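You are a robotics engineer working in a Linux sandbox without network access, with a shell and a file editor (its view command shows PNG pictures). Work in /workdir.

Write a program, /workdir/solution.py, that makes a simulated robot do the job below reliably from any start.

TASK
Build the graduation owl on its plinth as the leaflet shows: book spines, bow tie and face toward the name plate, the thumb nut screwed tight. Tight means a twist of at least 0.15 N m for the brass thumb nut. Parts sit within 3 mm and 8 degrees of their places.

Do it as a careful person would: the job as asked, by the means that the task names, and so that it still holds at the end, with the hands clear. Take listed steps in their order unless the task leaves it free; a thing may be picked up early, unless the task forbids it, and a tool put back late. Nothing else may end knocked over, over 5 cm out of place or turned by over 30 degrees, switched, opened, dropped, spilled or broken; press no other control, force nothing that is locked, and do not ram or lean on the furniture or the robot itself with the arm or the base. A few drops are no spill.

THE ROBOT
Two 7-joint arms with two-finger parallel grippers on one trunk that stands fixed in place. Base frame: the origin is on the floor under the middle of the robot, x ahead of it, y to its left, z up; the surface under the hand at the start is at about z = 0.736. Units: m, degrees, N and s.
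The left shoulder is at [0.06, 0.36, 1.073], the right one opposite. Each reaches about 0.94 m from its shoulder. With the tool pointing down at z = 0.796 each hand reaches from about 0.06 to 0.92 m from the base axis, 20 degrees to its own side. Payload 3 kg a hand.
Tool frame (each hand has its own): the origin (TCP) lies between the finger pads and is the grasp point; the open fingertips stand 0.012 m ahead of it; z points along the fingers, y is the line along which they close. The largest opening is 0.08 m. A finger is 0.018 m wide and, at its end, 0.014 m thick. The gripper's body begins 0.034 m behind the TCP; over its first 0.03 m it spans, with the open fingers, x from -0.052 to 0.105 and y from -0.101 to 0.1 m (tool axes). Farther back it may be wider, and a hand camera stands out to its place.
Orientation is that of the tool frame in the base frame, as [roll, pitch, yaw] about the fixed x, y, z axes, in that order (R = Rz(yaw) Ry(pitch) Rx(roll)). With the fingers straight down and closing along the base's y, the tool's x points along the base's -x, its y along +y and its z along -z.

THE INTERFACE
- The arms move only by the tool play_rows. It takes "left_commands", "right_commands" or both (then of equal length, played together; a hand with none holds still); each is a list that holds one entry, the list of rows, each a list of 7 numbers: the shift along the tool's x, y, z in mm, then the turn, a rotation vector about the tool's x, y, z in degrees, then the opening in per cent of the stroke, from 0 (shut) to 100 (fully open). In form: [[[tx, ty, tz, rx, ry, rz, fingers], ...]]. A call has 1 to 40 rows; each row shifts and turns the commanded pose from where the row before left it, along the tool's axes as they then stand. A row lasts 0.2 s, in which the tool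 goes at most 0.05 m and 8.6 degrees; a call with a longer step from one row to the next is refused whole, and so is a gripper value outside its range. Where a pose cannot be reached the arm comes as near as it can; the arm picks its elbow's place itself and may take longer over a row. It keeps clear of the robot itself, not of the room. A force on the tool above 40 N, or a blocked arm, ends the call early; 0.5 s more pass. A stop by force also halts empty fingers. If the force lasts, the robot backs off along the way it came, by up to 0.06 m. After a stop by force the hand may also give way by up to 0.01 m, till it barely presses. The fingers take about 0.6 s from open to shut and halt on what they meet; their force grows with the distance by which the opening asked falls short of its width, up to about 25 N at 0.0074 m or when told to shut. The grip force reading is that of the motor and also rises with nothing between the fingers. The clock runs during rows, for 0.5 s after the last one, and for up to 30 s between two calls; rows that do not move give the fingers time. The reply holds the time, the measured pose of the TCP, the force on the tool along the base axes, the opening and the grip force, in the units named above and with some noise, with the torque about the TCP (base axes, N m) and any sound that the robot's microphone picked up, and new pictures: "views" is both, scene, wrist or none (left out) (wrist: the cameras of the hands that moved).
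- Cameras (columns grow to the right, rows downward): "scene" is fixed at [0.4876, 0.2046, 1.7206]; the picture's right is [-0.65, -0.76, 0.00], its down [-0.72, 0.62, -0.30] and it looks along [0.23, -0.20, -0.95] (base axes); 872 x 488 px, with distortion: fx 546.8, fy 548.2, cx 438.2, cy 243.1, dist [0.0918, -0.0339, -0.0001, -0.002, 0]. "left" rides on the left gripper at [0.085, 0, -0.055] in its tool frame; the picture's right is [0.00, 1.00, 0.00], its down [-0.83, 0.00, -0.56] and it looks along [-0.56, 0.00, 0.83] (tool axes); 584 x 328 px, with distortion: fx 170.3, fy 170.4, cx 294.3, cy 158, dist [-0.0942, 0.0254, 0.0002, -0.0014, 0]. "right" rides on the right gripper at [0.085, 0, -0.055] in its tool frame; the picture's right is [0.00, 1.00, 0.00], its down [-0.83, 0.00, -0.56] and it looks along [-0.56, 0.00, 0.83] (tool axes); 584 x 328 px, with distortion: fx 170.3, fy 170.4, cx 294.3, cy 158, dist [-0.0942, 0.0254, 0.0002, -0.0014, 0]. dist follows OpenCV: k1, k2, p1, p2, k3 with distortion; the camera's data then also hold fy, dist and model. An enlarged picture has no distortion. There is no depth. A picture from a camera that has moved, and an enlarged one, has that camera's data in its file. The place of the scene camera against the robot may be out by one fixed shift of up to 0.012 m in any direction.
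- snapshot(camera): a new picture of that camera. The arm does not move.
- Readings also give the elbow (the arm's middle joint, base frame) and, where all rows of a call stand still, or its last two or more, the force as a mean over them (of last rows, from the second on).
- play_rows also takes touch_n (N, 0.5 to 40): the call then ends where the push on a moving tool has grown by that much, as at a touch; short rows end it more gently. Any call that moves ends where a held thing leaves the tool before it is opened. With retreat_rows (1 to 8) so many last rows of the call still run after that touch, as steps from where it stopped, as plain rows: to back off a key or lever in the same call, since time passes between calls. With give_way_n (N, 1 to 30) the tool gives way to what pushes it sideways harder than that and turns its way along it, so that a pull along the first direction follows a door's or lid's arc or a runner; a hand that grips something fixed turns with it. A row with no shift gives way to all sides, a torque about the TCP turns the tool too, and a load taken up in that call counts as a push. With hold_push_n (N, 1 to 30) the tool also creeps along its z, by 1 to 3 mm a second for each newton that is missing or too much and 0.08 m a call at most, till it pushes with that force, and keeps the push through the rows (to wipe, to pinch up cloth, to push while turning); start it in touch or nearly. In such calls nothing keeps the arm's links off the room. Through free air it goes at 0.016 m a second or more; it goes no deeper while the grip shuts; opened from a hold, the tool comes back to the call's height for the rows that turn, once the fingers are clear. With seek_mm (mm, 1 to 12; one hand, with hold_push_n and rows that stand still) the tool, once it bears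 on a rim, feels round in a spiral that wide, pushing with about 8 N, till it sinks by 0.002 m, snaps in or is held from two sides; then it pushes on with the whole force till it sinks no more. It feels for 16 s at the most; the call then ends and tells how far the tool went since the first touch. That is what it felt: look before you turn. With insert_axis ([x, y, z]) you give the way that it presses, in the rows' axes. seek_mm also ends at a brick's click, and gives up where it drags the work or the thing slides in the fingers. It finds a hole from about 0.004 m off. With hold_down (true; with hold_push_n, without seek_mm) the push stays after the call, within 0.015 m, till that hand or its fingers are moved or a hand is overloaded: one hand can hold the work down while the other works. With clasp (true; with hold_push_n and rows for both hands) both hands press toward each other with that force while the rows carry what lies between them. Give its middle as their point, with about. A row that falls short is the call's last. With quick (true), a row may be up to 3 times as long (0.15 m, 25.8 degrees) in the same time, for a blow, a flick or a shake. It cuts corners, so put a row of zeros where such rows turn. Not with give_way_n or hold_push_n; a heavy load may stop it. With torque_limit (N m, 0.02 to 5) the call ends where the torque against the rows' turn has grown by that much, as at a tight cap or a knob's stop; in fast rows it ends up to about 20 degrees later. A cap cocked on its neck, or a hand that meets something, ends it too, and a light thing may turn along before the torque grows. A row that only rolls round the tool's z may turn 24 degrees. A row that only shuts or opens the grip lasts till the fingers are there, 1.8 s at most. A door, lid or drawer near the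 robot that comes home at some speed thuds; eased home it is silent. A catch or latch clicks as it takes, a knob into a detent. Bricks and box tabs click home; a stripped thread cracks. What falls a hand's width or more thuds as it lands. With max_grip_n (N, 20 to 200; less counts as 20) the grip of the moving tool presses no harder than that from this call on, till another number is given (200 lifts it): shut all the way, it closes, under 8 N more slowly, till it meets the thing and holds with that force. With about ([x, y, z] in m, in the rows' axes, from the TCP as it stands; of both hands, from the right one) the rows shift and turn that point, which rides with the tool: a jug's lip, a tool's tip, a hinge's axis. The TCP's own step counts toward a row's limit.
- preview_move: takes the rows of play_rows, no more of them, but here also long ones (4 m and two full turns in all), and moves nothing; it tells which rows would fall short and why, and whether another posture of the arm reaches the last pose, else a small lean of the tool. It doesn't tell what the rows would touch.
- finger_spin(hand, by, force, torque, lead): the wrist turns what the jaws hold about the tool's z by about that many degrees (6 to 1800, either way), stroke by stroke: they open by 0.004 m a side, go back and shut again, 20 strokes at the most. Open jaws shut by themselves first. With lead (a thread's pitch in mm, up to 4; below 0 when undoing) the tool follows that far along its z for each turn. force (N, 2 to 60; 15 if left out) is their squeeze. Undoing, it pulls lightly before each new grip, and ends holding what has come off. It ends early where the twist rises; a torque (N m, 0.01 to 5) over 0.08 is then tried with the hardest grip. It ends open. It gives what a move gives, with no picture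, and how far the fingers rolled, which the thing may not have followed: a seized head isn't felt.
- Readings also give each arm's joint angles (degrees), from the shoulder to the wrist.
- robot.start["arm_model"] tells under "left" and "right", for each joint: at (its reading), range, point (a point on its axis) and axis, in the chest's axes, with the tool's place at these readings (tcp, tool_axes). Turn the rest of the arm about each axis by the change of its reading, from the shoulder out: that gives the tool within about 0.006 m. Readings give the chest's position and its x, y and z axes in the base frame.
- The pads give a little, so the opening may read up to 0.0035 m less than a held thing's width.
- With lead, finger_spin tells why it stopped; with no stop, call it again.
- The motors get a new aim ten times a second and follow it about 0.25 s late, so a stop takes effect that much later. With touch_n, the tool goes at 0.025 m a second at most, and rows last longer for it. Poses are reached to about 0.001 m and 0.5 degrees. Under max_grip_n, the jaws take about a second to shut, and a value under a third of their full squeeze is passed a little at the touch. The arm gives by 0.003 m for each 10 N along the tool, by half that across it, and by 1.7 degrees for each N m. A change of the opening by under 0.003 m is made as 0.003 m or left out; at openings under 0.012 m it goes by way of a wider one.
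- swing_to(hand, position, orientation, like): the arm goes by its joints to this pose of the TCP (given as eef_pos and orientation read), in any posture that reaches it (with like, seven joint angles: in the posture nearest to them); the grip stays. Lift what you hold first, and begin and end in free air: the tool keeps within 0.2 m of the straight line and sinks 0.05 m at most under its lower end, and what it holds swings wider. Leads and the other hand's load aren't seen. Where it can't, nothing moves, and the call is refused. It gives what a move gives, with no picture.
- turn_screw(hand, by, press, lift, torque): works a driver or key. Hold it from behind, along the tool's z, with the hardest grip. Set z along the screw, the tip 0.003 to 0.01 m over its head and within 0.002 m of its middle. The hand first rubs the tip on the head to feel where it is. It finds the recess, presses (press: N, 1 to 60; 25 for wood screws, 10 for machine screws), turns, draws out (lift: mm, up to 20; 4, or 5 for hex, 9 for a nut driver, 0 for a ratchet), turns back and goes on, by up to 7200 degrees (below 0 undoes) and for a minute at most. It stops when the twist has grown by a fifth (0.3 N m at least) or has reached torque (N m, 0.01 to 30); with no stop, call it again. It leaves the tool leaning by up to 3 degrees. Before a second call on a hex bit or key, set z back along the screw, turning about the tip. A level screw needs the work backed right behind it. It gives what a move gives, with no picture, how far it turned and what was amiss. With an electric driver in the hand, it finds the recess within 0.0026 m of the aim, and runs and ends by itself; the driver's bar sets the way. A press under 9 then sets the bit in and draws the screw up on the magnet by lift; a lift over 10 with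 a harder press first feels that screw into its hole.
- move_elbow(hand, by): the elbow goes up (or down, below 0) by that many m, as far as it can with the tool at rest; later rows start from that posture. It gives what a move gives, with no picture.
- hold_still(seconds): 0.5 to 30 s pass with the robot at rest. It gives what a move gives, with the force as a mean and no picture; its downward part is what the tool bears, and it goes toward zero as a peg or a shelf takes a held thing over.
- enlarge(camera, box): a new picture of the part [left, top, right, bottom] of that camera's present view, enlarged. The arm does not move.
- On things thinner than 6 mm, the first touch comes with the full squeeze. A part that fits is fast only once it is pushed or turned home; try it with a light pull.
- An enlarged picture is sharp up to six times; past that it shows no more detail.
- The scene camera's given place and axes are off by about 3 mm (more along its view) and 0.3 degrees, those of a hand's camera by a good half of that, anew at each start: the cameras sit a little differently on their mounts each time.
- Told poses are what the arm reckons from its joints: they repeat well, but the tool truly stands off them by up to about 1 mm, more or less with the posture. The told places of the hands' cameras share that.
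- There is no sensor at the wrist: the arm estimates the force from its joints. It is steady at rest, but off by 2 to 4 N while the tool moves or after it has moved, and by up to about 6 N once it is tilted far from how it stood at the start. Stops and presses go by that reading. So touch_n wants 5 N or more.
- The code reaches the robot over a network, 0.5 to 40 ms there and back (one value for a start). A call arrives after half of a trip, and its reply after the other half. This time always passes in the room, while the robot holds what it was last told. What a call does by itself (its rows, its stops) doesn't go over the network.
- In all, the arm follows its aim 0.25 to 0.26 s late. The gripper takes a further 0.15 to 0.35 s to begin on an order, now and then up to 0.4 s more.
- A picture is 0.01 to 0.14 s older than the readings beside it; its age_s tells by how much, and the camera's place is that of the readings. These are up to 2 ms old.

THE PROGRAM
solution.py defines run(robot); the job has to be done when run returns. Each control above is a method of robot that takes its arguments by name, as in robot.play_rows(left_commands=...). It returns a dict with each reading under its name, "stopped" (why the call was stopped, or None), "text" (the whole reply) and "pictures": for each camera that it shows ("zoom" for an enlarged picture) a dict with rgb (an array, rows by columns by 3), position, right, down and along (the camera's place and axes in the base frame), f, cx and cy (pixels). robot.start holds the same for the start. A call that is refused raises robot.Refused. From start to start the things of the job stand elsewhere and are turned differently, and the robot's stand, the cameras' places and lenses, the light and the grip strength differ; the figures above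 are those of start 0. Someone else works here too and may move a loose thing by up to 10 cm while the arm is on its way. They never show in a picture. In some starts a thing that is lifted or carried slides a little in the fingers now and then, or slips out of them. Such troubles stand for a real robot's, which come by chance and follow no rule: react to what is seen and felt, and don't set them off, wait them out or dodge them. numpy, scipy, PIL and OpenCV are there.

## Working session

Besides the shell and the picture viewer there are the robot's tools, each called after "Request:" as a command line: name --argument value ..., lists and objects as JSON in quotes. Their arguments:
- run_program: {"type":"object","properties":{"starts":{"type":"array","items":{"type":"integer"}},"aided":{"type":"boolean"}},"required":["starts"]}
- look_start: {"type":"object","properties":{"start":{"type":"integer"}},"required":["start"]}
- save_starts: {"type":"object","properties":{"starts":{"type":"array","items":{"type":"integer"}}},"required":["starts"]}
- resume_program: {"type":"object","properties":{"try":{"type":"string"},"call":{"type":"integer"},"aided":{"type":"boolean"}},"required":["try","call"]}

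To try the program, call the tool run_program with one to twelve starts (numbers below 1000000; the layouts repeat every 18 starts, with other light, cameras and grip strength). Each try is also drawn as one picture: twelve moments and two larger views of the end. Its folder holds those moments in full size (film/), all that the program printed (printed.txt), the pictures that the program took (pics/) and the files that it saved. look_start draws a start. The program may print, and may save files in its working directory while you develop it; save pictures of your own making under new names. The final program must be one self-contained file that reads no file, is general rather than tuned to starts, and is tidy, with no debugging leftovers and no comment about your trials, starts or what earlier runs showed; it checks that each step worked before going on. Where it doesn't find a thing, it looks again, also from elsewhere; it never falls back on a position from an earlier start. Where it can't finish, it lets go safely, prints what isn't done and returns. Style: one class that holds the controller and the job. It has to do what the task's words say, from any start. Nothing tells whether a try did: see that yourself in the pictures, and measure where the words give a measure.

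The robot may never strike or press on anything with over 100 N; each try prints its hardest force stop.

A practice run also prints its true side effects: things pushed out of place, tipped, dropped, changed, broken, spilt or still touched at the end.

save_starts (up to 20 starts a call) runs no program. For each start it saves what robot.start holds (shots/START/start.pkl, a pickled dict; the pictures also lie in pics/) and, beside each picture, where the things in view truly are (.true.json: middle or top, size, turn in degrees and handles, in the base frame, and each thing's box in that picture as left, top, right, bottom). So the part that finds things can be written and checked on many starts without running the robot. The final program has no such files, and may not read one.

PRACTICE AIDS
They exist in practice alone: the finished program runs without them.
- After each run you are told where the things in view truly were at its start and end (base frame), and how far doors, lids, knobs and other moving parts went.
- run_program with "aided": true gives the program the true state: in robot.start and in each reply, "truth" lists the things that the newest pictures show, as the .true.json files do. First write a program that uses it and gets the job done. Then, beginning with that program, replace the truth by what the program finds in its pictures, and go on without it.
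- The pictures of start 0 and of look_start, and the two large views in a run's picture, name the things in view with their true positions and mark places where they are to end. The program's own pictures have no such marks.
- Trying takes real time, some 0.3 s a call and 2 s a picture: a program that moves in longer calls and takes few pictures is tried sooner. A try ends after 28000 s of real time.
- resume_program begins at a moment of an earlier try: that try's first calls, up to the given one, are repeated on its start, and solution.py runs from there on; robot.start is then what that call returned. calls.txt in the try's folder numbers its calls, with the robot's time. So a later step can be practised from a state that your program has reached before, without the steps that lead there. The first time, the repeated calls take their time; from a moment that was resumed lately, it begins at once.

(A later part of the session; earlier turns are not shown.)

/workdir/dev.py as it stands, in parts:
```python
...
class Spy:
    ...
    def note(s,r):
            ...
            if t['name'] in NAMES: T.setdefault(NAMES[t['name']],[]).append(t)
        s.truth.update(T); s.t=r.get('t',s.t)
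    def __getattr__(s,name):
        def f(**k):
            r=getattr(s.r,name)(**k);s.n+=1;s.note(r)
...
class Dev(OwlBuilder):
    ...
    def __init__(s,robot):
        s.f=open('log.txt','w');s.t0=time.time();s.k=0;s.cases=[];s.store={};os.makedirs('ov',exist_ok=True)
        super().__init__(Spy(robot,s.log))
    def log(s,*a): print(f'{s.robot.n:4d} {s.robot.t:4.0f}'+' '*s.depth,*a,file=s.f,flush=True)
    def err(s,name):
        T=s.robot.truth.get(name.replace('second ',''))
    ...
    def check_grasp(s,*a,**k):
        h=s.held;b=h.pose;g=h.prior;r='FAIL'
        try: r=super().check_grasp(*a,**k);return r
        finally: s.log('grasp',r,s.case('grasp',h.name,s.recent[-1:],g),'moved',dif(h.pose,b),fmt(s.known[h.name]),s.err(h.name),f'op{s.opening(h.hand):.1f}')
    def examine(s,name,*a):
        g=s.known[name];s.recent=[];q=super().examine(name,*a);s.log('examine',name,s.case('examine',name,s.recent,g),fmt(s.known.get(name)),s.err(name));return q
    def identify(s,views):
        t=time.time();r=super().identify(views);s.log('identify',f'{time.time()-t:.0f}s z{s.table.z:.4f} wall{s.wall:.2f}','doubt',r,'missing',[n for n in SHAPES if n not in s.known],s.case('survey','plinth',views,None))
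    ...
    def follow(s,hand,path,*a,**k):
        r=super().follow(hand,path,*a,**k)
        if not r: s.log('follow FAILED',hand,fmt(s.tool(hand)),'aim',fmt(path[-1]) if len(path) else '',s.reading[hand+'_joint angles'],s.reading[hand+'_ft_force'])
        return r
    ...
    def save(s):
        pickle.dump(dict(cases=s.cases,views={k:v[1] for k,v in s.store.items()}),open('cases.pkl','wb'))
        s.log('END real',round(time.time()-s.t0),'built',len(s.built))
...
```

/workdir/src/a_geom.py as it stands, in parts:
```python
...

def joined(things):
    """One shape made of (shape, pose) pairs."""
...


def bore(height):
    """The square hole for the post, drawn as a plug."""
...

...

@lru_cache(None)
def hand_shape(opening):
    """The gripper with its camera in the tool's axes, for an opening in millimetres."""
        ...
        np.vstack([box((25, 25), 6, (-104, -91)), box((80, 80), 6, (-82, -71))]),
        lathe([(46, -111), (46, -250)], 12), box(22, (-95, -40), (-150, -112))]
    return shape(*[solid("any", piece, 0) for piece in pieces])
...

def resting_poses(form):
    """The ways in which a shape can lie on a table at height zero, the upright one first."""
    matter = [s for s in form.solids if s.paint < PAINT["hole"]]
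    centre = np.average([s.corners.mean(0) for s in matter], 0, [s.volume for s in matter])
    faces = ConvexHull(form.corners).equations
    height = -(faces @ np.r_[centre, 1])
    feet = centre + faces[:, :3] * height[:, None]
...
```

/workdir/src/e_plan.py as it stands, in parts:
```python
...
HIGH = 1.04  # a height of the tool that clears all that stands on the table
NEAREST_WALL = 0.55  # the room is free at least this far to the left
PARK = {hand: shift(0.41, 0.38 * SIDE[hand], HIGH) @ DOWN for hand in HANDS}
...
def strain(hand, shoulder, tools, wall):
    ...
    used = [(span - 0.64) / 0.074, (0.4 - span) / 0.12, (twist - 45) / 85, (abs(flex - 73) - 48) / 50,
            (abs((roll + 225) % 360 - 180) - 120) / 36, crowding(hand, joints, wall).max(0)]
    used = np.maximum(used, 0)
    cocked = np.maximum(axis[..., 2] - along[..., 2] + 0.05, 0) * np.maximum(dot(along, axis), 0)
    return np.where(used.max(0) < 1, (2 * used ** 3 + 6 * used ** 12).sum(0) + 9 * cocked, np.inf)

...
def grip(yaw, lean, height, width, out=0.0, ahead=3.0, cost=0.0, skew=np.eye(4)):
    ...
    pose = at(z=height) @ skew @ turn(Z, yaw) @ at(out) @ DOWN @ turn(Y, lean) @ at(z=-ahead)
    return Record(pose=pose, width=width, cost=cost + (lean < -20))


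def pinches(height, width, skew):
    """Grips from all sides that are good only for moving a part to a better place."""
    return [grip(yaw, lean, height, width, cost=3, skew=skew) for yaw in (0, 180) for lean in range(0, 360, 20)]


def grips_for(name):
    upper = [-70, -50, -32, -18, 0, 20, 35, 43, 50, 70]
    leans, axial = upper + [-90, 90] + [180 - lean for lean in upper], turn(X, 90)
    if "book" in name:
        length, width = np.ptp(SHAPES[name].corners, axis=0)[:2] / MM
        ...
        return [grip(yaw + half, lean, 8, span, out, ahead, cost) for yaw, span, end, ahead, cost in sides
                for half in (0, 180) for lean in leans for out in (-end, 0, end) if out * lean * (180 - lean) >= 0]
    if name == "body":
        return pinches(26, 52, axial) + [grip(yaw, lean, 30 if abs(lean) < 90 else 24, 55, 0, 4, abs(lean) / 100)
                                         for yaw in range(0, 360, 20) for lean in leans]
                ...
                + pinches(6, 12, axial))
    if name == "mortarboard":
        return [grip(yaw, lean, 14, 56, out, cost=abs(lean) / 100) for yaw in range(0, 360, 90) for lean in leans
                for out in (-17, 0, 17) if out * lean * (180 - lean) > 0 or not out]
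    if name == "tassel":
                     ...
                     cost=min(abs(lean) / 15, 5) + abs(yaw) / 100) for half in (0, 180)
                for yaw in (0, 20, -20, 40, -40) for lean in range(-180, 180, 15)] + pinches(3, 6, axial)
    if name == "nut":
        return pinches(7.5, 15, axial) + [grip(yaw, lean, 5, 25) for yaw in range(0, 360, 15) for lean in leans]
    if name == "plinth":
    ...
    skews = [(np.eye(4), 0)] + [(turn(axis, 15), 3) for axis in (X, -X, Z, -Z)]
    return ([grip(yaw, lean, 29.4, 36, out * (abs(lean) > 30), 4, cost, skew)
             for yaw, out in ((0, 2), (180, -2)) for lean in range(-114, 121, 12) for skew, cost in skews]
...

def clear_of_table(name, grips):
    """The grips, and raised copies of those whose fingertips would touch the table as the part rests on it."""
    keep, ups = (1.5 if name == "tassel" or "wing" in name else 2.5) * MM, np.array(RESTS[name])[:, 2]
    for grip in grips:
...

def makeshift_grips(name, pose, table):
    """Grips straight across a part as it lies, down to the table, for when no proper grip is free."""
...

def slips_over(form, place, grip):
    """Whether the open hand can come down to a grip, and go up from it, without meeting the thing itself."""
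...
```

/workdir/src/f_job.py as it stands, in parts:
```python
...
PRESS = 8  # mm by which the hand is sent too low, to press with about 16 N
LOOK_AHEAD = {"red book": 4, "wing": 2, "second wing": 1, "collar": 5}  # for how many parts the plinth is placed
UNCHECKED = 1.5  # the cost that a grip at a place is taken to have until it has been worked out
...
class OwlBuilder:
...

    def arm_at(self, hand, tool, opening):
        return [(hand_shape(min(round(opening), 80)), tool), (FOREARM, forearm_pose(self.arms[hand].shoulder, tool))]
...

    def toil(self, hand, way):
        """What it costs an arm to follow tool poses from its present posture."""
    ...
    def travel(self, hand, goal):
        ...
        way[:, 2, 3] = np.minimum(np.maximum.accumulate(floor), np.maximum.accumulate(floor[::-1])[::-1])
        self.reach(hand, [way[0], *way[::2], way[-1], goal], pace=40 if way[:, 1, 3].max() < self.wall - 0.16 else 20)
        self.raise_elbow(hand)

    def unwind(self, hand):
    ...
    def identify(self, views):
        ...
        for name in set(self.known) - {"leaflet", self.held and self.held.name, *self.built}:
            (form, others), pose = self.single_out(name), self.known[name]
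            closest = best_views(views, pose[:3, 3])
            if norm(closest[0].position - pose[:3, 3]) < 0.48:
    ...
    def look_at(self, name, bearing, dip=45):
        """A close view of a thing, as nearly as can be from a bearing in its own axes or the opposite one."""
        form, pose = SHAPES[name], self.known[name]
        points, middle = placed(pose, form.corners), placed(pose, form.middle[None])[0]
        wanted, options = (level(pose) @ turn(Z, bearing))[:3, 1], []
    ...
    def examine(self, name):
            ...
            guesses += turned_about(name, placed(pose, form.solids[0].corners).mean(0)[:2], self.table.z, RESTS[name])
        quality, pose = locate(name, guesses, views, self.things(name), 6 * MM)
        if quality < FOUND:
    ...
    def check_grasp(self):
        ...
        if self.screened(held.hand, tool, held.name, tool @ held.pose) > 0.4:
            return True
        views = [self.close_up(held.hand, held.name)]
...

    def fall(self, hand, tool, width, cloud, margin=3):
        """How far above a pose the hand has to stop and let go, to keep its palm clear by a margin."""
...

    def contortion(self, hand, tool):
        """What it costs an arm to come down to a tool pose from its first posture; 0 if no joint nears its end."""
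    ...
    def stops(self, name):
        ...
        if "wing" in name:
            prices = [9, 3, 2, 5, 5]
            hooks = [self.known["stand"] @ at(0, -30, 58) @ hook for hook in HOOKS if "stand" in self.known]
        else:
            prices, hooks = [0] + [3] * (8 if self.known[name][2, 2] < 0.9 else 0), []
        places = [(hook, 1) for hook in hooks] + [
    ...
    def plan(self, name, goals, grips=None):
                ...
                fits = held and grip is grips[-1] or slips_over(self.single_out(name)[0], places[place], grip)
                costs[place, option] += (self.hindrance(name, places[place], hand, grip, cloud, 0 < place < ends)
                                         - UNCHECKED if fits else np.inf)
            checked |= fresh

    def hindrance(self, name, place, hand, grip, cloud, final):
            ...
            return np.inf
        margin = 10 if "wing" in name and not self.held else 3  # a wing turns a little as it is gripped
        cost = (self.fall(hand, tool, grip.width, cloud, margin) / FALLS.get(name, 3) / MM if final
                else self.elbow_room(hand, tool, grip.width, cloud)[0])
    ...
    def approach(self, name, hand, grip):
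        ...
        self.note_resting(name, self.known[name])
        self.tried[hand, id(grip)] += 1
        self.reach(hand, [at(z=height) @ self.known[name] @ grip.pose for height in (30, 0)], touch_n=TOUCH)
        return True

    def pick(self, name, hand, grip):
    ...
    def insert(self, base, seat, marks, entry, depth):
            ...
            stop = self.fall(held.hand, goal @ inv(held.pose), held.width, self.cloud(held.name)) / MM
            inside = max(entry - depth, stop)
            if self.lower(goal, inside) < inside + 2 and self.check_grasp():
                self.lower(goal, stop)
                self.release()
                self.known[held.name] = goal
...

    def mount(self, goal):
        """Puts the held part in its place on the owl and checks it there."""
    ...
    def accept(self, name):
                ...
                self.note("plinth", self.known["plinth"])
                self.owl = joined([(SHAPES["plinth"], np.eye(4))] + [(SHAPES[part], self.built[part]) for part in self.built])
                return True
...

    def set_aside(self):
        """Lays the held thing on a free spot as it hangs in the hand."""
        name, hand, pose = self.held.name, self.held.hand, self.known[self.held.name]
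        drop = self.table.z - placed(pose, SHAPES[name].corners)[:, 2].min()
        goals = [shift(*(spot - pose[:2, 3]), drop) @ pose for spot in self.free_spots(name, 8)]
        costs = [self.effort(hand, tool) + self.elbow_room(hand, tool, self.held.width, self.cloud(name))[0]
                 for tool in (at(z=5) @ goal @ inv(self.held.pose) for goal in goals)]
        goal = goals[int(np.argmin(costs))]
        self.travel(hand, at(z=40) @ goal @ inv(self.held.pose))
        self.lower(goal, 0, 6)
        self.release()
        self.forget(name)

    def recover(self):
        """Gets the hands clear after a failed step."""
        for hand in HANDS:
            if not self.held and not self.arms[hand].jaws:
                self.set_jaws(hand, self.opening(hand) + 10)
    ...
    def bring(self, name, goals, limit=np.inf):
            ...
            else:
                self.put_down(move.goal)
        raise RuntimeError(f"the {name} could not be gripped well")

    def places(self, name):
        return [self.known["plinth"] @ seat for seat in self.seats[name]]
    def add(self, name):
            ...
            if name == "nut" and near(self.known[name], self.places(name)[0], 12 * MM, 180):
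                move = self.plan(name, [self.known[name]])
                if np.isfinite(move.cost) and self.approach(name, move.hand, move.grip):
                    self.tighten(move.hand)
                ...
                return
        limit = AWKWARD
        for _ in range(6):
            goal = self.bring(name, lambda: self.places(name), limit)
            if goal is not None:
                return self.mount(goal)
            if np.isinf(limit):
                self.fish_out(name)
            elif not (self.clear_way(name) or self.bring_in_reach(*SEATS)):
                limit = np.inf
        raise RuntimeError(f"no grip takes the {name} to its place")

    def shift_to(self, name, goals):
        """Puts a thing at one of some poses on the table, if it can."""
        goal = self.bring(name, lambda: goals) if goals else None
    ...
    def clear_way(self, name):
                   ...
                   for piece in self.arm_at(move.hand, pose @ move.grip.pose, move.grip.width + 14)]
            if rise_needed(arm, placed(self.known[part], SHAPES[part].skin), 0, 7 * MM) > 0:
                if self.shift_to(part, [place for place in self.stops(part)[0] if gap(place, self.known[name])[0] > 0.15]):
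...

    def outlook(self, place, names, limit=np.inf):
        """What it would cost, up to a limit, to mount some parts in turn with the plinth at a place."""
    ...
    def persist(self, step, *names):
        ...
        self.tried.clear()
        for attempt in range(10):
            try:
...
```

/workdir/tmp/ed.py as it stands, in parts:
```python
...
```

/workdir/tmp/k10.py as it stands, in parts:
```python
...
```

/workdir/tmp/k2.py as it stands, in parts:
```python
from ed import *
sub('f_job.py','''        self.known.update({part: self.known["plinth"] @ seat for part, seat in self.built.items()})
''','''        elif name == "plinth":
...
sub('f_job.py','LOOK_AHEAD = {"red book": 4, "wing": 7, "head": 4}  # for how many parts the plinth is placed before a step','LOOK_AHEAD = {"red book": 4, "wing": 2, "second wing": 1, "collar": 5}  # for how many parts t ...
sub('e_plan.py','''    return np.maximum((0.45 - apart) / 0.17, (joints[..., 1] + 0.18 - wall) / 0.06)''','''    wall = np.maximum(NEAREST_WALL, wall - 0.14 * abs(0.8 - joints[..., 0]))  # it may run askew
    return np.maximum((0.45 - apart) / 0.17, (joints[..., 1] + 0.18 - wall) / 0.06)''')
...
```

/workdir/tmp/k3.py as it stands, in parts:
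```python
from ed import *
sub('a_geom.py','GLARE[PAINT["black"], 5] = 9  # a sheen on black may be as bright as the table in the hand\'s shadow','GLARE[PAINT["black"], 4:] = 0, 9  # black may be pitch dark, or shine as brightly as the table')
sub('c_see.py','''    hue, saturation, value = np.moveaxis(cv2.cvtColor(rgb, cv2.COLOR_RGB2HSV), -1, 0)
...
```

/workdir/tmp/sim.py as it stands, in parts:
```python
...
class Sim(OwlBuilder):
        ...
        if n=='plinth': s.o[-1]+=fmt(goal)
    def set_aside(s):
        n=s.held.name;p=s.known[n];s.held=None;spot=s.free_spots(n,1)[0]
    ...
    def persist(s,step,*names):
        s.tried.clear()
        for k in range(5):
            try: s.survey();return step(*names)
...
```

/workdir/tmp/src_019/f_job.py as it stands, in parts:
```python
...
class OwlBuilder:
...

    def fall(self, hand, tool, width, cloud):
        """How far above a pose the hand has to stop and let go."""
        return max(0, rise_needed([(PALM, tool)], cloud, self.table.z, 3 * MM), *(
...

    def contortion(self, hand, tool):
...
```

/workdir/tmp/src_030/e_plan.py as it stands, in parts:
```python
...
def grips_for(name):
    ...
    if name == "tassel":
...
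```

```bash
cd /workdir/tmp && cat > k11.py <<'EOF'
from ed import *
# composite shape
between('a_geom.py','def joined(things):','def bore(','')
sub('e_plan.py','''@lru_cache(None)
def seating_grips''','''def owl_shape(built):
    """The plinth with some parts as one shape, without the faint edges between the books."""
    return shape(*[solid(list(PAINT)[piece.paint], placed(pose, piece.corners) / MM,
                         3 if len(piece.rim) and "book" not in name else 0)
                   for name, pose in {"plinth": np.eye(4), **built}.items() for piece in SHAPES[name].solids])


@lru_cache(None)
def seating_grips''')
between('f_job.py','                self.owl = joined(','                return True','                self.owl = owl_shape(self.built)\n')
sub('f_job.py','''        form, pose = SHAPES[name], self.known[name]
        guesses = [pose @ turn(Z, yaw) for yaw in (-20, 0, 20)]''','''        (form, others), pose = self.single_out(name), self.known[name]
        guesses = [pose @ turn(Z, yaw) for yaw in (-20, 0, 20)]''')
sub('f_job.py','locate(name, guesses, views, self.things(name), 6 * MM)','locate(name, guesses, views, others, 6 * MM, form)')
# centre of mass, toppling
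sub('a_geom.py','''def resting_poses(form):
    """The ways in which a shape can lie on a table at height zero, the upright one first."""
    matter = [s for s in form.solids if s.paint < PAINT["hole"]]
    centre = np.average([s.corners.mean(0) for s in matter], 0, [s.volume for s in matter])
    faces = ConvexHull(form.corners).equations
''','''def matter(form):
    """The solids of a shape that are no holes, the largest first."""
    return sorted((piece for piece in form.solids if piece.paint < PAINT["hole"]), key=lambda piece: -piece.volume)


def centre_of(form):
    return np.average([piece.corners.mean(0) for piece in matter(form)], 0, [piece.volume for piece in matter(form)])


def toppled(form, ups):
    """Which way is up, in a shape's axes, once it has fallen over from each of some attitudes."""
    corners = form.corners - centre_of(form)
    for _ in range(200):
        foot = corners[(ups @ corners.T).argmin(1)]
        ups = unit(ups + 0.03 * unit(foot - ups * dot(foot, ups)[:, None]))
    return ups


def resting_poses(form):
    """The ways in which a shape can lie on a table at height zero, the upright one first."""
    centre, faces = centre_of(form), ConvexHull(form.corners).equations
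''')
sub('a_geom.py','lathe([(46, -111), (46, -250)], 12)','lathe([(46, -111), (50, -160), (50, -265)], 12)')
# lean
sub('e_plan.py','''    return np.where(used.max(0) < 1, (2 * used ** 3 + 6 * used ** 12).sum(0) + 9 * cocked, np.inf)''',
'''    flat = np.maximum(axis[..., 2] + 0.55, 0)
    return np.where(used.max(0) < 1, (2 * used ** 3 + 6 * used ** 12).sum(0) + 9 * cocked + 40 * flat ** 2, np.inf)''')
sub('e_plan.py','crowding(hand, joints, wall).max(0)]','crowding(hand, joints, wall).max(0), 20 * axis[..., 2]]')
# grips
between('e_plan.py','def pinches(','def grips_for','')
sub('e_plan.py','''    upper = [-70, -50, -32, -18, 0, 20, 35, 43, 50, 70]
    leans, axial = upper + [-90, 90] + [180 - lean for lean in upper], turn(X, 90)
''','''    leans = (-70, -50, -32, -18, 0, 20, 35, 43, 50, 70)
''')
sub('e_plan.py','out * lean * (180 - lean) >= 0','out * lean >= 0')
sub('e_plan.py','out * lean * (180 - lean) > 0','out * lean > 0')
between('e_plan.py','        return pinches(26','    if name == "mortarboard"','''        return [grip(yaw, lean, 30, 55, 0, 4, abs(lean) / 100) for yaw in range(0, 360, 20) for lean in leans]
    if name == "head":
        return [grip(yaw + half, lean, 22, 56, 0, 4, 2 * (abs(yaw) > 20) + abs(lean) / 100)
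                for half in (90, 270) for yaw in (0, 16, -16, 60, -60) for lean in leans]
    if name == "collar":
        return [grip(yaw, lean, 6, 42, cost=3, skew=at(y=-7.4)) for yaw in (0, 180) for lean in leans] + [
            grip(yaw + half, lean, 6, 27.2) for half in (90, 270) for yaw in range(-28, 29, 14) for lean in leans]
''')
sub('e_plan.py','for lean in range(-180, 180, 15)] + pinches(3, 6, axial)','for lean in range(-75, 76, 15)]')
sub('e_plan.py','return pinches(7.5, 15, axial) + [grip','return [grip')
between('e_plan.py','    return ([grip(yaw, lean, 29.4','\n\ndef clear_of_table','''    return [grip(yaw, lean, 29.4, 36, out * (abs(lean) > 30), 4, cost, skew)
            for yaw, out in ((0, 2), (180, -2)) for lean in range(-114, 121, 12) for skew, cost in skews]
''')
sub('e_plan.py','cost=cost + (lean < -20))','cost=cost + 2 * (lean < -20))')
between('e_plan.py','def makeshift_grips','def slips_over','''def landings(name, in_hand):
    """Tool poses in which a held part may be let go just over the origin, and what each costs.
    It is to come to lie as nearly upright as it can; a wing, with its tab down."""
    form, wanted = SHAPES[name], X if "wing" in name else Z
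    tools = np.array([DOWN @ turn(Y, lean) for lean in range(-48, 67, 3)])
    parts = tools @ in_hand
    own, hands = placed(parts, form.corners)[..., 2].min(1), placed(tools, hand_shape(80).corners)[..., 2].min(1)
    fall = np.maximum(own - hands + 2 * MM, 0)
    tools[:, :3, 3] = np.c_[-placed(parts, form.middle[None])[:, 0, :2], fall - own]
    ends = toppled(form, parts[:, 2, :3])
    askew = ndimage.maximum_filter1d(np.arccos(0.9999 * ends @ wanted), 5)
    return tools, 20 * askew + 6 * norm(ends - parts[:, 2, :3], axis=1) + fall / (2 * MM)


def makeshift_grips(name, pose, table):
    """Grips straight across a part as it lies, for when no proper grip will do. They cost by how
    squarely the fingers meet it and by how well it can be laid down again."""
    skin = placed(pose, SHAPES[name].skin)
    for piece, yaw, lean in itertools.product(matter(SHAPES[name])[:2], range(0, 360, 10), (-34, -15, 10, 35, 51)):
        centre = placed(pose, piece.corners).mean(0)
        lowest = table - placed(DOWN @ turn(Y, lean), box(9.5, 0, 12) * MM)[:, 2].min() + 2 * MM
        frame = shift(*centre[:2], max(lowest, centre[2] + 2 * MM, skin[:, 2].max() - 22 * MM + abs(lean) * MM / 5))
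        frame = frame @ turn(Z, yaw)
        x, y, z = placed(inv(frame @ DOWN @ turn(Y, lean)), skin).T / MM
        across, inner = (y[(abs(x) < half) & (abs(z - 2.5) < 9.5)] for half in (9.5, 5))
        if len(inner) and 4 < np.ptp(across) < 70:
            made = grip(0, lean, 0, np.ptp(across), 0, 0, skew=inv(pose) @ frame @ at(y=(across.min() + across.max()) / 2))
            made.cost += 2 * (made.width - np.ptp(inner)) + landings(name, inv(made.pose))[1].min()
            yield made


''')
between('f_job.py','    def set_aside(self):','    def recover(self):','''    def set_aside(self):
        """Lays the held thing on a free spot, turned so that it comes to lie well."""
        held, cloud = self.held, self.cloud(self.held.name)
        spots = [shift(*spot, self.table.z) @ turn(Z, yaw) for spot in self.free_spots(held.name, 8)
                 for yaw in range(0, 360, 30)]
        tools, costs = landings(held.name, held.pose)
        tools = np.reshape(spots, (-1, 1, 4, 4)) @ tools
        costs = costs + self.effort(held.hand, tools) + np.linspace(0, 3, len(spots))[:, None]
        for tool in tools[np.isfinite(costs)][np.argsort(costs[np.isfinite(costs)])]:
            if self.elbow_room(held.hand, tool, held.width, cloud)[0] < 3 and not self.contortion(held.hand, tool):
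                self.travel(held.hand, at(z=30) @ tool)
                self.lower(tool @ held.pose, 0, 6)
                self.release()
                return self.forget(held.name)
        raise RuntimeError(f"there is no room to lay the {held.name} down")

''')
between('f_job.py','''        limit = AWKWARD
        for _ in range(6):''','    def shift_to(','''        limit = AWKWARD
        for _ in range(8):
            goal = self.bring(name, lambda: self.places(name), limit)
            if goal is not None:
                return self.mount(goal)
            up = self.known[name][2]
            if np.isinf(limit) or max(up[2], up[0] * ("wing" in name)) < 0.85:
                self.fish_out(name)
            elif not (self.clear_way(name) or self.bring_in_reach(name)):
                limit = np.inf
        raise RuntimeError(f"no grip takes the {name} to its place")

''')
between('f_job.py','''            if rise_needed(arm, placed(self.known[part], SHAPES[part].skin), 0, 7 * MM) > 0:''','    def outlook(','''            skin = placed(self.known[part], SHAPES[part].skin)
            if rise_needed(arm, skin, 0, 7 * MM) > 0 and self.move_away(part, self.known[name]):
                return True
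        return False

    def move_away(self, name, pose):
        return self.shift_to(name, [place for place in self.stops(name)[0] if gap(place, pose)[0] > 0.15])

    def fish_out(self, name):
        """Picks up anyhow a part that has tipped over or is hemmed in, and lays it down better.
        Where no grip is free, a neighbour is moved away first."""
        pose = self.known[name]
        move = self.plan(name, [pose], list(makeshift_grips(name, pose, self.table.z)))
        if np.isfinite(move.cost):
            self.pick(name, move.hand, move.grip)
            return self.held and self.set_aside()
        others = self.loose(name) + ["plinth"] * ("tassel" not in self.built)
        if not any(self.move_away(other, pose) for other in sorted(others, key=lambda n: gap(self.known[n], pose)[0])[:2]):
            raise RuntimeError(f"no grip is free on the {name}")

''')
sub('f_job.py','''            prices = [9, 3, 2, 5, 5]
            hooks''','''            prices = [9, 3, 2]  # on its tip, tab up, tab down
            hooks''')
sub('f_job.py','''[0] + [3] * (8 if self.known[name][2, 2] < 0.9 else 0), []''','''[0], []''')
sub('f_job.py','''            else:
                self.put_down(move.goal)
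        raise''','''            else:
                self.put_down(move.goal)
                limit -= REGRIP
        raise''')
# wing margin
sub('f_job.py','''        margin = 10 if "wing" in name and not self.held else 3  # a wing turns a little as it is gripped
        cost = (self.fall(hand, tool, grip.width, cloud, margin) / FALLS''','''        if final and "wing" in name and not self.held:  # it turns a little as it is gripped: keep well off the post
            cloud = np.vstack([cloud, placed(self.known["plinth"], lathe([(10, 176), (8, POST + 6)]) * MM)])
        cost = (self.fall(hand, tool, grip.width, cloud) / FALLS''')
between('f_job.py','    def fall(self','    def contortion','''    def fall(self, hand, tool, width, cloud):
        """How far above a pose the hand has to stop and let go, to keep clear."""
        return max(0, rise_needed([(PALM, tool)], cloud, self.table.z, 3 * MM), *(
            rise_needed(self.arm_at(hand, tool, opening), cloud, self.table.z, MM) for opening in (width, width + 12)))

''')
# forearm
between('f_job.py','    def arm_at(self','    def toil(','''    def forearm(self, hand, tool):
        """The forearm for a tool pose: as the arm stands if the hand is right over that, else with the elbow up."""
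        arm, way = self.arms[hand], (tool - self.tool(hand))[:3, 3]
        if not near(shift(z=-way[2]) @ tool, self.tool(hand), 0.02, 8):
            return FOREARM, forearm_pose(arm.shoulder, tool)
        _, points, axes = kinematics(arm.model, np.array(self.reading[hand + "_joint angles"]))
        pose, along = shift(*points[4] + way), axes[4] * np.sign(axes[4] @ (points[4] - points[3]))
        pose[:3, :3] = np.transpose([cross(axes[5], along), axes[5], along])
        return FOREARM, self.chest @ pose

    def arm_at(self, hand, tool, opening):
        return [(hand_shape(min(round(opening), 80)), tool), self.forearm(hand, tool)]

    def headroom(self, hand, tools, margin=12 * MM):
        """For each tool pose, the lowest height over it at which the arm and its load are clear."""
        if not self.table:
            return np.full(len(tools), HIGH)
        cloud, load = self.cloud(self.held and self.held.name), [self.held] * bool(self.held)
        jaws = hand_shape(min(round(max(self.opening(hand), self.arms[hand].jaws)), 80))
        return np.array([tool[2, 3] + max(
            0, rise_needed([self.forearm(hand, tool)], cloud, self.table.z, SWAY),
            rise_needed([(jaws, tool)] + [(SHAPES[held.name], tool @ held.pose) for held in load], cloud, self.table.z, margin))
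            for tool in tools])

    def forearm_rise(self, hand, tool, margin):
        """How far over a pose the tool has to stay for the forearm to be clear by a margin."""
        if not self.table:
            return 0
        return max(0, rise_needed([self.forearm(hand, tool)], self.cloud(self.held and self.held.name), self.table.z, margin))

''')
sub('f_job.py','''        self.reach(hand, [way[0], *way[::2], way[-1], goal], pace=40 if way[:, 1, 3].max() < self.wall - 0.16 else 20)
        self.raise_elbow(hand)
''','''        pace, doubt = 40 if way[:, 1, 3].max() < self.wall - 0.16 else 20, self.forearm_rise(hand, goal, SWAY)
        self.reach(hand, [way[0], *way[::2], way[-1], shift(z=doubt) @ goal], pace=pace)
        self.raise_elbow(hand)
        if doubt:
            if self.forearm_rise(hand, goal, 0):
                raise RuntimeError(f"the {hand} forearm has no room")
            self.reach(hand, [goal], pace=15)
''')
sub('e_plan.py','''NEAREST_WALL =''','''SWAY = 0.045  # how far the forearm may be from where it would be with the elbow up
NEAREST_WALL =''')
sub('f_job.py','''        self.tried[hand, id(grip)] += 1
''','''        self.tried[hand, id(grip)] += 1
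        if np.isinf(self.elbow_room(hand, at(z=1) @ self.known[name] @ grip.pose, grip.width, self.cloud(name))[0]):
            return False
''')
sub('f_job.py','''            inside = max(entry - depth, stop)
            if self.lower(goal, inside) < inside + 2 and self.check_grasp():
                self.lower(goal, stop)
''','''            if stop > min(entry - depth / 2, 70):
                raise RuntimeError(f"the hand has no room to set the {held.name} down")
            inside = max(entry - depth, stop)
            if self.lower(goal, inside) < inside + 2 and self.check_grasp():
                if self.lower(goal, stop) > stop + 10:  # it binds till it has turned a little in the fingers
                    self.lower(goal, stop, 2 * TOUCH)
''')
build()
EOF
python k11.py && sed -i 's/b.owl=joined(.*/b.owl=owl_shape(b.built)/' case.py && python k10.py | cut -c1-20
```

```text
red book 58 [[0.0, 0
green book 116 [[0.0
blue book 116 [[0.0,
body 180 [[0.0, 0.0,
wing 204 [[0.0, 0.0,
second wing 204 [[0.
collar 140 [[0.0, 0.
head 100 [[0.0, 0.0,
mortarboard 76 [[0.0
tassel 142 [[0.0, 0.
nut 240 [[0.0, 0.0, 
```

```bash
cd /workdir/tmp && cat > k12.py <<'EOF'
from ed import *
sub('f_job.py','self.bring_in_reach(name)):','self.bring_in_reach(name, "nut")):')
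sub('f_job.py','LOOK_AHEAD = {"red book": 4, "wing": 2, "second wing": 1, "collar": 5}  # for how many parts the plinth is placed','LOOK_AHEAD = {"red book": 4, "wing": 2, "second wing": 1, "collar": 5, "tassel": 2}  # parts to place the plinth for')
build()
os.chdir('/workdir/tmp')
between('sim.py','    def set_aside(s):','    def mount(','''    def travel(s,*a): pass
    def lower(s,goal,*a): s.goal=goal
    def release(s):
        n=s.held.name;s.held=None;p=s.goal;f=SHAPES[n];up=p[:3,:3]@toppled(f,p[None,2,:3])[0];m=placed(p,f.middle[None])[0]
        p=shift(*m)@turn(unit(cross(up,Z)),np.degrees(np.arccos(min(1,up[2]))))@shift(*-m)@p
        s.lost[n]=settle(n,shift(z=s.table.z-placed(p,f.corners)[:,2].min())@p,s.table.z);s.o[-1]+=f'ASIDE{p[2,:3].round(1)}'
''')
sub('sim.py','for k in range(5):','for k in range(8):')
EOF
python k12.py; export OMP_NUM_THREADS=1; timeout 560 python sim.py drop 1 0 1 2 3 4 5 6 7 2>&1 | sed 's/  */ /g; s/\[ /[/g; s/ \]/]/g'
```

```text
0 148s pli0_(575.1,27.7,733.7 y30.0 t0.0) red9_ red2 gre5 blue book:drop[-1. 0. 0.] blu9 bod2 pli0_(660.0,170.0,733.7 y90.0 t0.0) win13h wing:drop[0.7 -0.7 0.2] win12ASIDE[0.9 0. 0.4] win2 sec3 collar:drop[0.3 -1. 0.] col4ASIDE[0. -0. 1.] col1 head:drop[1. 0.3 0.] hea6ASIDE[0. -0. 1.] hea5 mortarboard:drop[-0. 0. -1.] mor53ASIDE[-0. -0. 1.] mor0 pli32_(837.5,297.5,733.7 y90.0 t0.0) tas5 nut:drop[0.9 0.4 0.] DEAD:nut(740.6,-3.2,746.1 y-127.5 t90.0)
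1 87s red9_ red book:drop[1. 0. 0.] red13_ red2 green book:drop[-0. -1. 0.] gre14ASIDE[0. -0. 1.] gre7 blue book:drop[-0. 1. 0.] blu14_ blu1 bod4 wing:drop[0.7 -0.7 0.2] win10ASIDE[0.9 -0. 0.4] win3 sec26_ second wing:drop[0.9 0. 0.4] sec2 pli1_(722.0,-4.9,736.5 y-45.0 t0.0) col5 head:drop[0.3 0.6 0.7] hea2ASIDE[0. 0. 1.] hea1 mor0 tassel:drop[-0.1 -1. 0.] tas32ASIDE[-0.1 -1. -0.] tas16ASIDE[0.5 -0.1 0.9] tas12 nut:drop[-0.4 0.9 -0.] DEAD:nut(872.2,106.9,748.8 y-37.5 t90.0)
2 72s red book:drop[-0. 1. 0.] red11ASIDE[0. 0. 1.] red10_ red3 gre5 blue book:drop[-0. 1. 0.] blu12 body:drop[-0.3 -1. 0.1] bod17_ bod2 pli0_(660.0,175.0,741.8 y90.0 t0.0) wing:drop[0.2 -0.5 -0.8] win13ASIDE[0.9 0. 0.4] win7 second wing:drop[-0. 0. -1.] sec26ASIDE[0.7 -0.7 0.2] sec10ASIDE[0.9 -0. 0.4] sec1 pli0_(625.0,247.5,741.8 y75.0 t0.0) collar:drop[-0.3 -1. 0.] col5ASIDE[-0. -0. 1.] col1 hea4 mor3 tas2 nut:drop[-0.9 0.4 0.] DEAD:nut(769.1,153.1,754.2 y172.5 t90.0)
3 78s red book:drop[-0. -1. 0.] red11ASIDE[-0. -0. 1.] red6 green book:drop[-0. -1. 0.] gre9 blue book:drop[-0. 1. 0.] blu6ASIDE[0. -0. 1.] blu8 bod3 win11h wing:drop[-0. 1. -0.3] win24ASIDE[0.7 0.7 0.2] win15ASIDE[0.9 -0. 0.4] win2 second wing:drop[-0. -1. -0.3] sec22ASIDE[0.7 -0.7 0.2] sec10ASIDE[0.9 0. 0.4] pli1_(775.8,75.3,743.5 y-105.0 t0.0) sec3 col6 hea1 mortarboard:drop[-0. 0. -1.] mor69ASIDE[-0. 0. -1.] mor52ASIDE[0. 0. 1.] mor0 tas3 nut5
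4 47s red4 green book:drop[-0. 1. 0.] gre19_ gre3 blue book:drop[-1. 0. 0.] blu7 body:drop[-0.8 -0.6 0.1] bod4ASIDE[0. -0. 1.] bod2 win3 sec12h second wing:drop[0.7 0.7 0.2] sec12ASIDE[0.9 -0. 0.4] sec8 pli1_(660.0,180.0,737.6 y135.0 t0.0) col12_ collar:drop[1. -0. 0.] col11 hea1 mor3 tas10h tassel:drop[-0. 0. -1.] tas34ASIDE[-0.1 1. -0.] tas28ASIDE[0.4 -0.1 0.9] tas11h tas2 nut:drop[0.6 -0.8 0.] DEAD:nut(830.8,48.1,750.0 y-22.5 t90.0)
5 63s red11_ red4 green book:drop[-0. 0. -1.] gre36ASIDE[-1. -0. 0.] gre14_ gre4 blue book:drop[-1. 0. 0.] blu15_ blu11_ blu4 bod1 pli2_(786.3,188.9,736.5 y-105.0 t0.0) wing:drop[-0. 1. -0.3] win16ASIDE[0.7 0.7 0.2] win10ASIDE[0.9 -0. 0.4] win4 second wing:drop[0.2 0.5 -0.8] sec12ASIDE[0.9 0. 0.4] sec4 col13_ collar:drop[-0. 1. 0.] col14_ col5 hea10 mortarboard:drop[-0. 0. -1.] mor52ASIDE[-0. 0. 1.] mor0 tassel:drop[-0.1 0.6 -0.8] tas36ASIDE[-0.1 1. -0.] tas17ASIDE[0.4 0.1 0.9] tas7 nut0
6 142s pli10_(702.5,390.0,743.6 y-60.0 t0.0) pli3_(945.0,385.0,743.6 y-150.0 t0.0) red book:drop[-0. 1. 0.] red12ASIDE[0. -0. 1.] red12_ red5_ red6 gre4 blue book:drop[1. 0. 0.] blu6ASIDE[0. -0. 1.] blu11_ blu4 bod2 pli4_(722.5,382.5,743.6 y90.0 t0.0) wing:drop[0.7 -0.7 0.2] win11ASIDE[0.9 -0. 0.4] win26~ win27h pli0_(722.5,382.5,743.6 y135.0 t0.0) win9 mortarboard:drop[-0. 0. -1.] pli0_(722.5,382.5,743.6 y90.0 t0.0) second wing:drop[0.2 0.5 -0.8] sec14ASIDE[0.9 0. 0.4] sec1 col12_ collar:drop[0.3 -1. 0.] col4ASIDE[0. -0. 1.] col12 hea5 mor50ASIDE[0. 0. 1.] mor0 tassel:drop[-0.1 -0.6 -0.8] tas33ASIDE[-0.1 -1. 0.] tas13ASIDE[0.4 -0.1 0.9] tas13h tas2 nut0
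7 42s red12_ red5 gre3 blu8_ blue book:drop[-0. -1. 0.] blu9 body:drop[0.8 -0.6 0.1] bod3ASIDE[0. 0. 1.] bod2 pli1_(585.0,162.5,739.6 y-90.0 t0.0) win4 second wing:drop[0.7 -0.7 0.2] sec11ASIDE[0.9 -0. 0.4] sec2 collar:drop[-0. 1. 0.] col8 hea4 mor4 tassel:drop[0.4 -0.4 0.8] tas12ASIDE[0.4 -0.1 0.9] tas11 nut0
```

```bash
cd /workdir/tmp && cat > k13.py <<'EOF'
from ed import *
between('f_job.py','                costs[place, option] += (self.hindrance','            checked |= fresh','''                final = place < ends and places[place] is not places[0]
                costs[place, option] += (self.hindrance(name, places[place], hand, grip, cloud, final) - UNCHECKED
                                         if fits else np.inf)
''')
sub('f_job.py','''                move = self.plan(name, [self.known[name]])
                if np.isfinite(move.cost) and self.approach''','''                move = self.plan(name, [self.known[name]], seating_grips(name))
                if np.isfinite(move.cost) and self.approach''')
sub('f_job.py','for attempt in range(10):','for attempt in range(12):')
build()
os.chdir('/workdir')
sub('dev.py','''        r=super().follow(hand,path,*a,**k)
''','''        h=s.held
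        if h and len(path)>3 and h.name in s.drops and s.rng.random()<.6:
            s.drops.remove(h.name);n=s.rng.integers(2,len(path)+1);super().follow(hand,path[:n],*a,**k);s.log('INJECT DROP',h.name,fmt(s.known[h.name]))
            s.arms[hand].jaws=min(80,h.width+6);s.play(hand,[[*s.rng.normal(0,4,2),0,0,s.rng.normal(0,2),0]]*4);s.arms[hand].aim=s.tool(hand);s.arms[hand].jaws=0;s.play(hand,[STILL]*4);path=[]
        r=super().follow(hand,path,*a,**k)
''')
sub('dev.py','''        super().__init__(Spy(robot,s.log))
''','''        super().__init__(Spy(robot,s.log))
        cfg=eval(open('/workdir/tmp/cfg.txt').read());s.rng=np.random.default_rng();s.drops=[n for n in SEATS if s.rng.random()<cfg.get(n,cfg['p'])]
''')
sub('dev.py','''        s.truth.update(T); s.t=r.get('t',s.t)
''','''        s.truth.update(T); s.t=r.get('t',s.t)
        if 'left_joint angles' in r: vars(s).setdefault('joints',[]).append((s.n,r['left_joint angles'],r['right_joint angles']))
''')
sub('dev.py','pickle.dump(dict(cases=s.cases,','pickle.dump(dict(joints=s.robot.joints,cases=s.cases,')
EOF
python k13.py; echo "dict(p=.5)" > cfg.txt; export OMP_NUM_THREADS=1; timeout 560 python sim.py drop 1 1 2 2>&1 | sed 's/  */ /g; s/\[ /[/g; s/ \]/]/g; s/.*mor//'; cat ../solution.py
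```

```text
0 tassel:drop[-0.1 -1. 0.] tas32ASIDE[-0.1 -1. -0.] tas15ASIDE[0.5 -0.1 0.9] tas12 nut:drop[-0.4 0.9 -0.] nut13ASIDE[-0. 0. 1.] nut0
3 tas2 nut:drop[-0.9 0.4 0.] nut5ASIDE[-0. -0. 1.] nut7_ nut0
import sys; sys.path.insert(0,'/workdir')
from dev import run
```

Request:
run_program --starts '[39,40,45]' --aided true

```text
start 39: the program ran to its end; ended at 1463 s after 1600 calls; force stops 0; side effects: ow wing2 on the floor; picture: runs/032_start39/film.png
truly, at the start (base frame, m): owl plinth middle [0.798, 0.076, 0.844], turned -137.0 degrees; red wooden book middle [0.566, 0.146, 0.754], turned 162.0 degrees; green wooden book middle [0.612, 0.325, 0.754], turned 8.0 degrees; blue wooden book middle [0.688, 0.214, 0.754], turned -164.0 degrees; owl body middle [0.813, 0.243, 0.772], turned 137.0 degrees; owl wing middle [0.558, -0.056, 0.753], turned -78.0 degrees; owl wing middle [0.533, -0.157, 0.769], turned 30.0 degrees; bow tie collar middle [0.577, 0.027, 0.752], turned -171.0 degrees; owl head middle [0.672, 0.117, 0.766], turned -174.0 degrees; mortarboard middle [0.777, -0.091, 0.754], turned -20.0 degrees; gold tassel middle [0.688, -0.086, 0.782], turned -78.0 degrees; brass thumb nut middle [0.555, -0.11, 0.753], turned -78.0 degrees; crayon box middle [0.584, -0.342, 0.759], turned -90.0 degrees; wing stand middle [0.654, -0.093, 0.775], turned -78.0 degrees; raisin box middle [0.588, -0.436, 0.759], turned -87.0 degrees; sticker box middle [0.592, -0.531, 0.759], turned -84.0 degrees
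truly, at the end (base frame, m): owl plinth middle [0.798, 0.075, 0.844], turned -137.0 degrees; red wooden book middle [0.797, 0.075, 0.768], turned -137.0 degrees; green wooden book middle [0.797, 0.074, 0.784], turned 43.0 degrees; blue wooden book middle [0.798, 0.075, 0.8], turned -137.0 degrees; owl body middle [0.798, 0.075, 0.834], turned -137.0 degrees; owl wing middle [0.78, 0.058, 0.839], turned -137.0 degrees; bow tie collar middle [0.577, 0.027, 0.752], turned -171.0 degrees; owl head middle [0.664, 0.11, 0.766], turned -178.0 degrees; mortarboard middle [0.777, -0.091, 0.754], turned -20.0 degrees; gold tassel middle [0.688, -0.086, 0.782], turned -78.0 degrees; brass thumb nut middle [0.555, -0.11, 0.753], turned -78.0 degrees; crayon box middle [0.584, -0.342, 0.759], turned -90.0 degrees; raisin box middle [0.588, -0.436, 0.759], turned -87.0 degrees; sticker box middle [0.592, -0.531, 0.759], turned -84.0 degrees
Trouble: the green book has slipped out of the hand.
Trouble: the blue book has slipped out of the hand.
Trouble: the body has slipped out of the hand.
Trouble: the body is not to be seen.
Trouble: the wing has slipped out of the hand.
Trouble: the wing is not to be seen.
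Trouble: the second wing is not to be seen.
Trouble: the second wing is not to be seen.
Trouble: the second wing is not to be seen.
Trouble: the second wing is not to be seen.
Trouble: the second wing is not to be seen.
Trouble: the second wing is not to be seen.
Trouble: the second wing is not to be seen.
Trouble: the second wing is not to be seen.
Trouble: the second wing is not to be seen.
Trouble: the second wing is not to be seen.
Trouble: the second wing is not to be seen.
Trouble: the second wing is not to be seen.
Not done: second wing, collar, head, mortarboard, tassel, nut.

start 40: the program ran to its end; ended at 2084 s after 1598 calls; force stops 0; side effects: ow button on the floor; picture: runs/032_start40/film.png
truly, at the start (base frame, m): owl plinth middle [0.764, 0.04, 0.832], turned -80.0 degrees; red wooden book middle [0.605, 0.215, 0.742], turned -107.0 degrees; green wooden book middle [0.7, 0.327, 0.742], turned 124.0 degrees; blue wooden book middle [0.722, 0.203, 0.742], turned -75.0 degrees; owl body middle [0.818, 0.236, 0.76], turned -149.0 degrees; owl wing middle [0.572, 0.023, 0.757], turned 84.0 degrees; owl wing middle [0.664, 0.111, 0.757], turned 168.0 degrees; bow tie collar middle [0.86, -0.059, 0.74], turned -166.0 degrees; owl head middle [0.817, 0.15, 0.754], turned 2.0 degrees; mortarboard middle [0.807, -0.171, 0.742], turned -42.0 degrees; gold tassel middle [0.698, -0.13, 0.77], turned -106.0 degrees; brass thumb nut middle [0.851, 0.045, 0.741], turned 151.0 degrees; crayon box middle [0.62, -0.343, 0.747], turned -89.0 degrees; wing stand middle [0.665, -0.119, 0.763], turned -106.0 degrees; raisin box middle [0.627, -0.438, 0.747], turned -86.0 degrees; sticker box middle [0.634, -0.533, 0.747], turned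 -83.0 degrees
truly, at the end (base frame, m): owl plinth middle [0.58, 0.294, 0.832], turned -105.0 degrees; red wooden book middle [0.581, 0.294, 0.756], turned -105.0 degrees; green wooden book middle [0.58, 0.294, 0.772], turned -105.0 degrees; blue wooden book middle [0.58, 0.294, 0.788], turned -105.0 degrees; owl body middle [0.58, 0.294, 0.822], turned -105.0 degrees; owl wing middle [0.586, 0.318, 0.827], turned 75.0 degrees; owl wing middle [0.574, 0.27, 0.827], turned -105.0 degrees; bow tie collar middle [0.573, 0.296, 0.854], turned 75.0 degrees; owl head middle [0.577, 0.295, 0.88], turned -105.0 degrees; mortarboard middle [0.58, 0.294, 0.908], turned 165.0 degrees; gold tassel middle [0.571, 0.276, 0.906], turned -116.0 degrees; crayon box middle [0.62, -0.343, 0.747], turned -89.0 degrees; raisin box middle [0.627, -0.438, 0.747], turned -86.0 degrees; sticker box middle [0.634, -0.533, 0.747], turned -83.0 degrees
Trouble: the green book has slipped out of the hand.
Trouble: the collar has slipped out of the hand.
Trouble: the nut has slipped out of the hand.
Trouble: the nut does not come down the thread.
Trouble: the nut is not to be seen.
Trouble: the nut is not to be seen.
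Trouble: the nut is not to be seen.
Trouble: the nut is not to be seen.
Trouble: the nut is not to be seen.
Trouble: the nut is not to be seen.
Trouble: the nut is not to be seen.
Trouble: the nut is not to be seen.
Trouble: the nut is not to be seen.
Trouble: the nut is not to be seen.
Not done: nut.

start 45: the program ran to its end; ended at 1323 s after 1401 calls; force stops 0; side effects: none; picture: runs/032_start45/film.png
truly, at the start (base frame, m): owl plinth middle [0.8, 0.178, 0.836], turned -136.0 degrees; red wooden book middle [0.554, 0.433, 0.746], turned 12.0 degrees; green wooden book middle [0.713, 0.283, 0.746], turned -176.0 degrees; blue wooden book middle [0.582, 0.283, 0.746], turned -82.0 degrees; owl body middle [0.666, 0.517, 0.764], turned -21.0 degrees; owl wing middle [0.669, 0.356, 0.761], turned 24.0 degrees; owl wing middle [0.774, 0.37, 0.761], turned -49.0 degrees; bow tie collar middle [0.616, 0.169, 0.744], turned 61.0 degrees; owl head middle [0.697, 0.432, 0.758], turned -3.0 degrees; mortarboard middle [0.763, 0.032, 0.746], turned 169.0 degrees; gold tassel middle [0.669, 0.067, 0.774], turned -96.0 degrees; brass thumb nut middle [0.669, -0.037, 0.745], turned -47.0 degrees; wing stand middle [0.635, 0.072, 0.767], turned -96.0 degrees; crayon box middle [0.601, -0.157, 0.751], turned -86.0 degrees; raisin box middle [0.612, -0.251, 0.751], turned -83.0 degrees
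truly, at the end (base frame, m): owl plinth middle [0.666, 0.255, 0.836], turned 0.0 degrees; red wooden book middle [0.666, 0.255, 0.76], turned 0.0 degrees; green wooden book middle [0.666, 0.255, 0.776], turned -2.0 degrees; blue wooden book middle [0.652, 0.076, 0.782], turned 10.0 degrees; owl body middle [0.666, 0.517, 0.764], turned -21.0 degrees; owl wing middle [0.669, 0.356, 0.761], turned 24.0 degrees; owl wing middle [0.774, 0.37, 0.761], turned -49.0 degrees; bow tie collar middle [0.616, 0.169, 0.744], turned 61.0 degrees; owl head middle [0.697, 0.432, 0.758], turned -3.0 degrees; mortarboard middle [0.763, 0.032, 0.746], turned 169.0 degrees; gold tassel middle [0.675, 0.068, 0.774], turned -81.0 degrees; brass thumb nut middle [0.669, -0.037, 0.745], turned -47.0 degrees; sticker box middle [0.623, -0.345, 0.751], turned -80.0 degrees; raisin box middle [0.612, -0.251, 0.751], turned -83.0 degrees; crayon box middle [0.601, -0.157, 0.751], turned -86.0 degrees
Trouble: the red book has slipped out of the hand.
Trouble: the red book is not where it was.
Trouble: the red book is not to be seen.
Trouble: the red book is not to be seen.
Trouble: the blue book has slipped out of the hand.
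Trouble: the fingers did not close on the blue book as they should.
Trouble: the blue book has turned in the hand.
Trouble: the blue book has slipped out of the hand.
Trouble: the blue book is not to be seen.
Trouble: the blue book is not to be seen.
Trouble: the blue book is not to be seen.
Trouble: the blue book is not to be seen.
Trouble: the blue book is not to be seen.
Trouble: the blue book is not to be seen.
Trouble: the blue book is not to be seen.
Trouble: the blue book is not to be seen.
Not done: blue book, body, wing, second wing, collar, head, mortarboard, tassel, nut.
```

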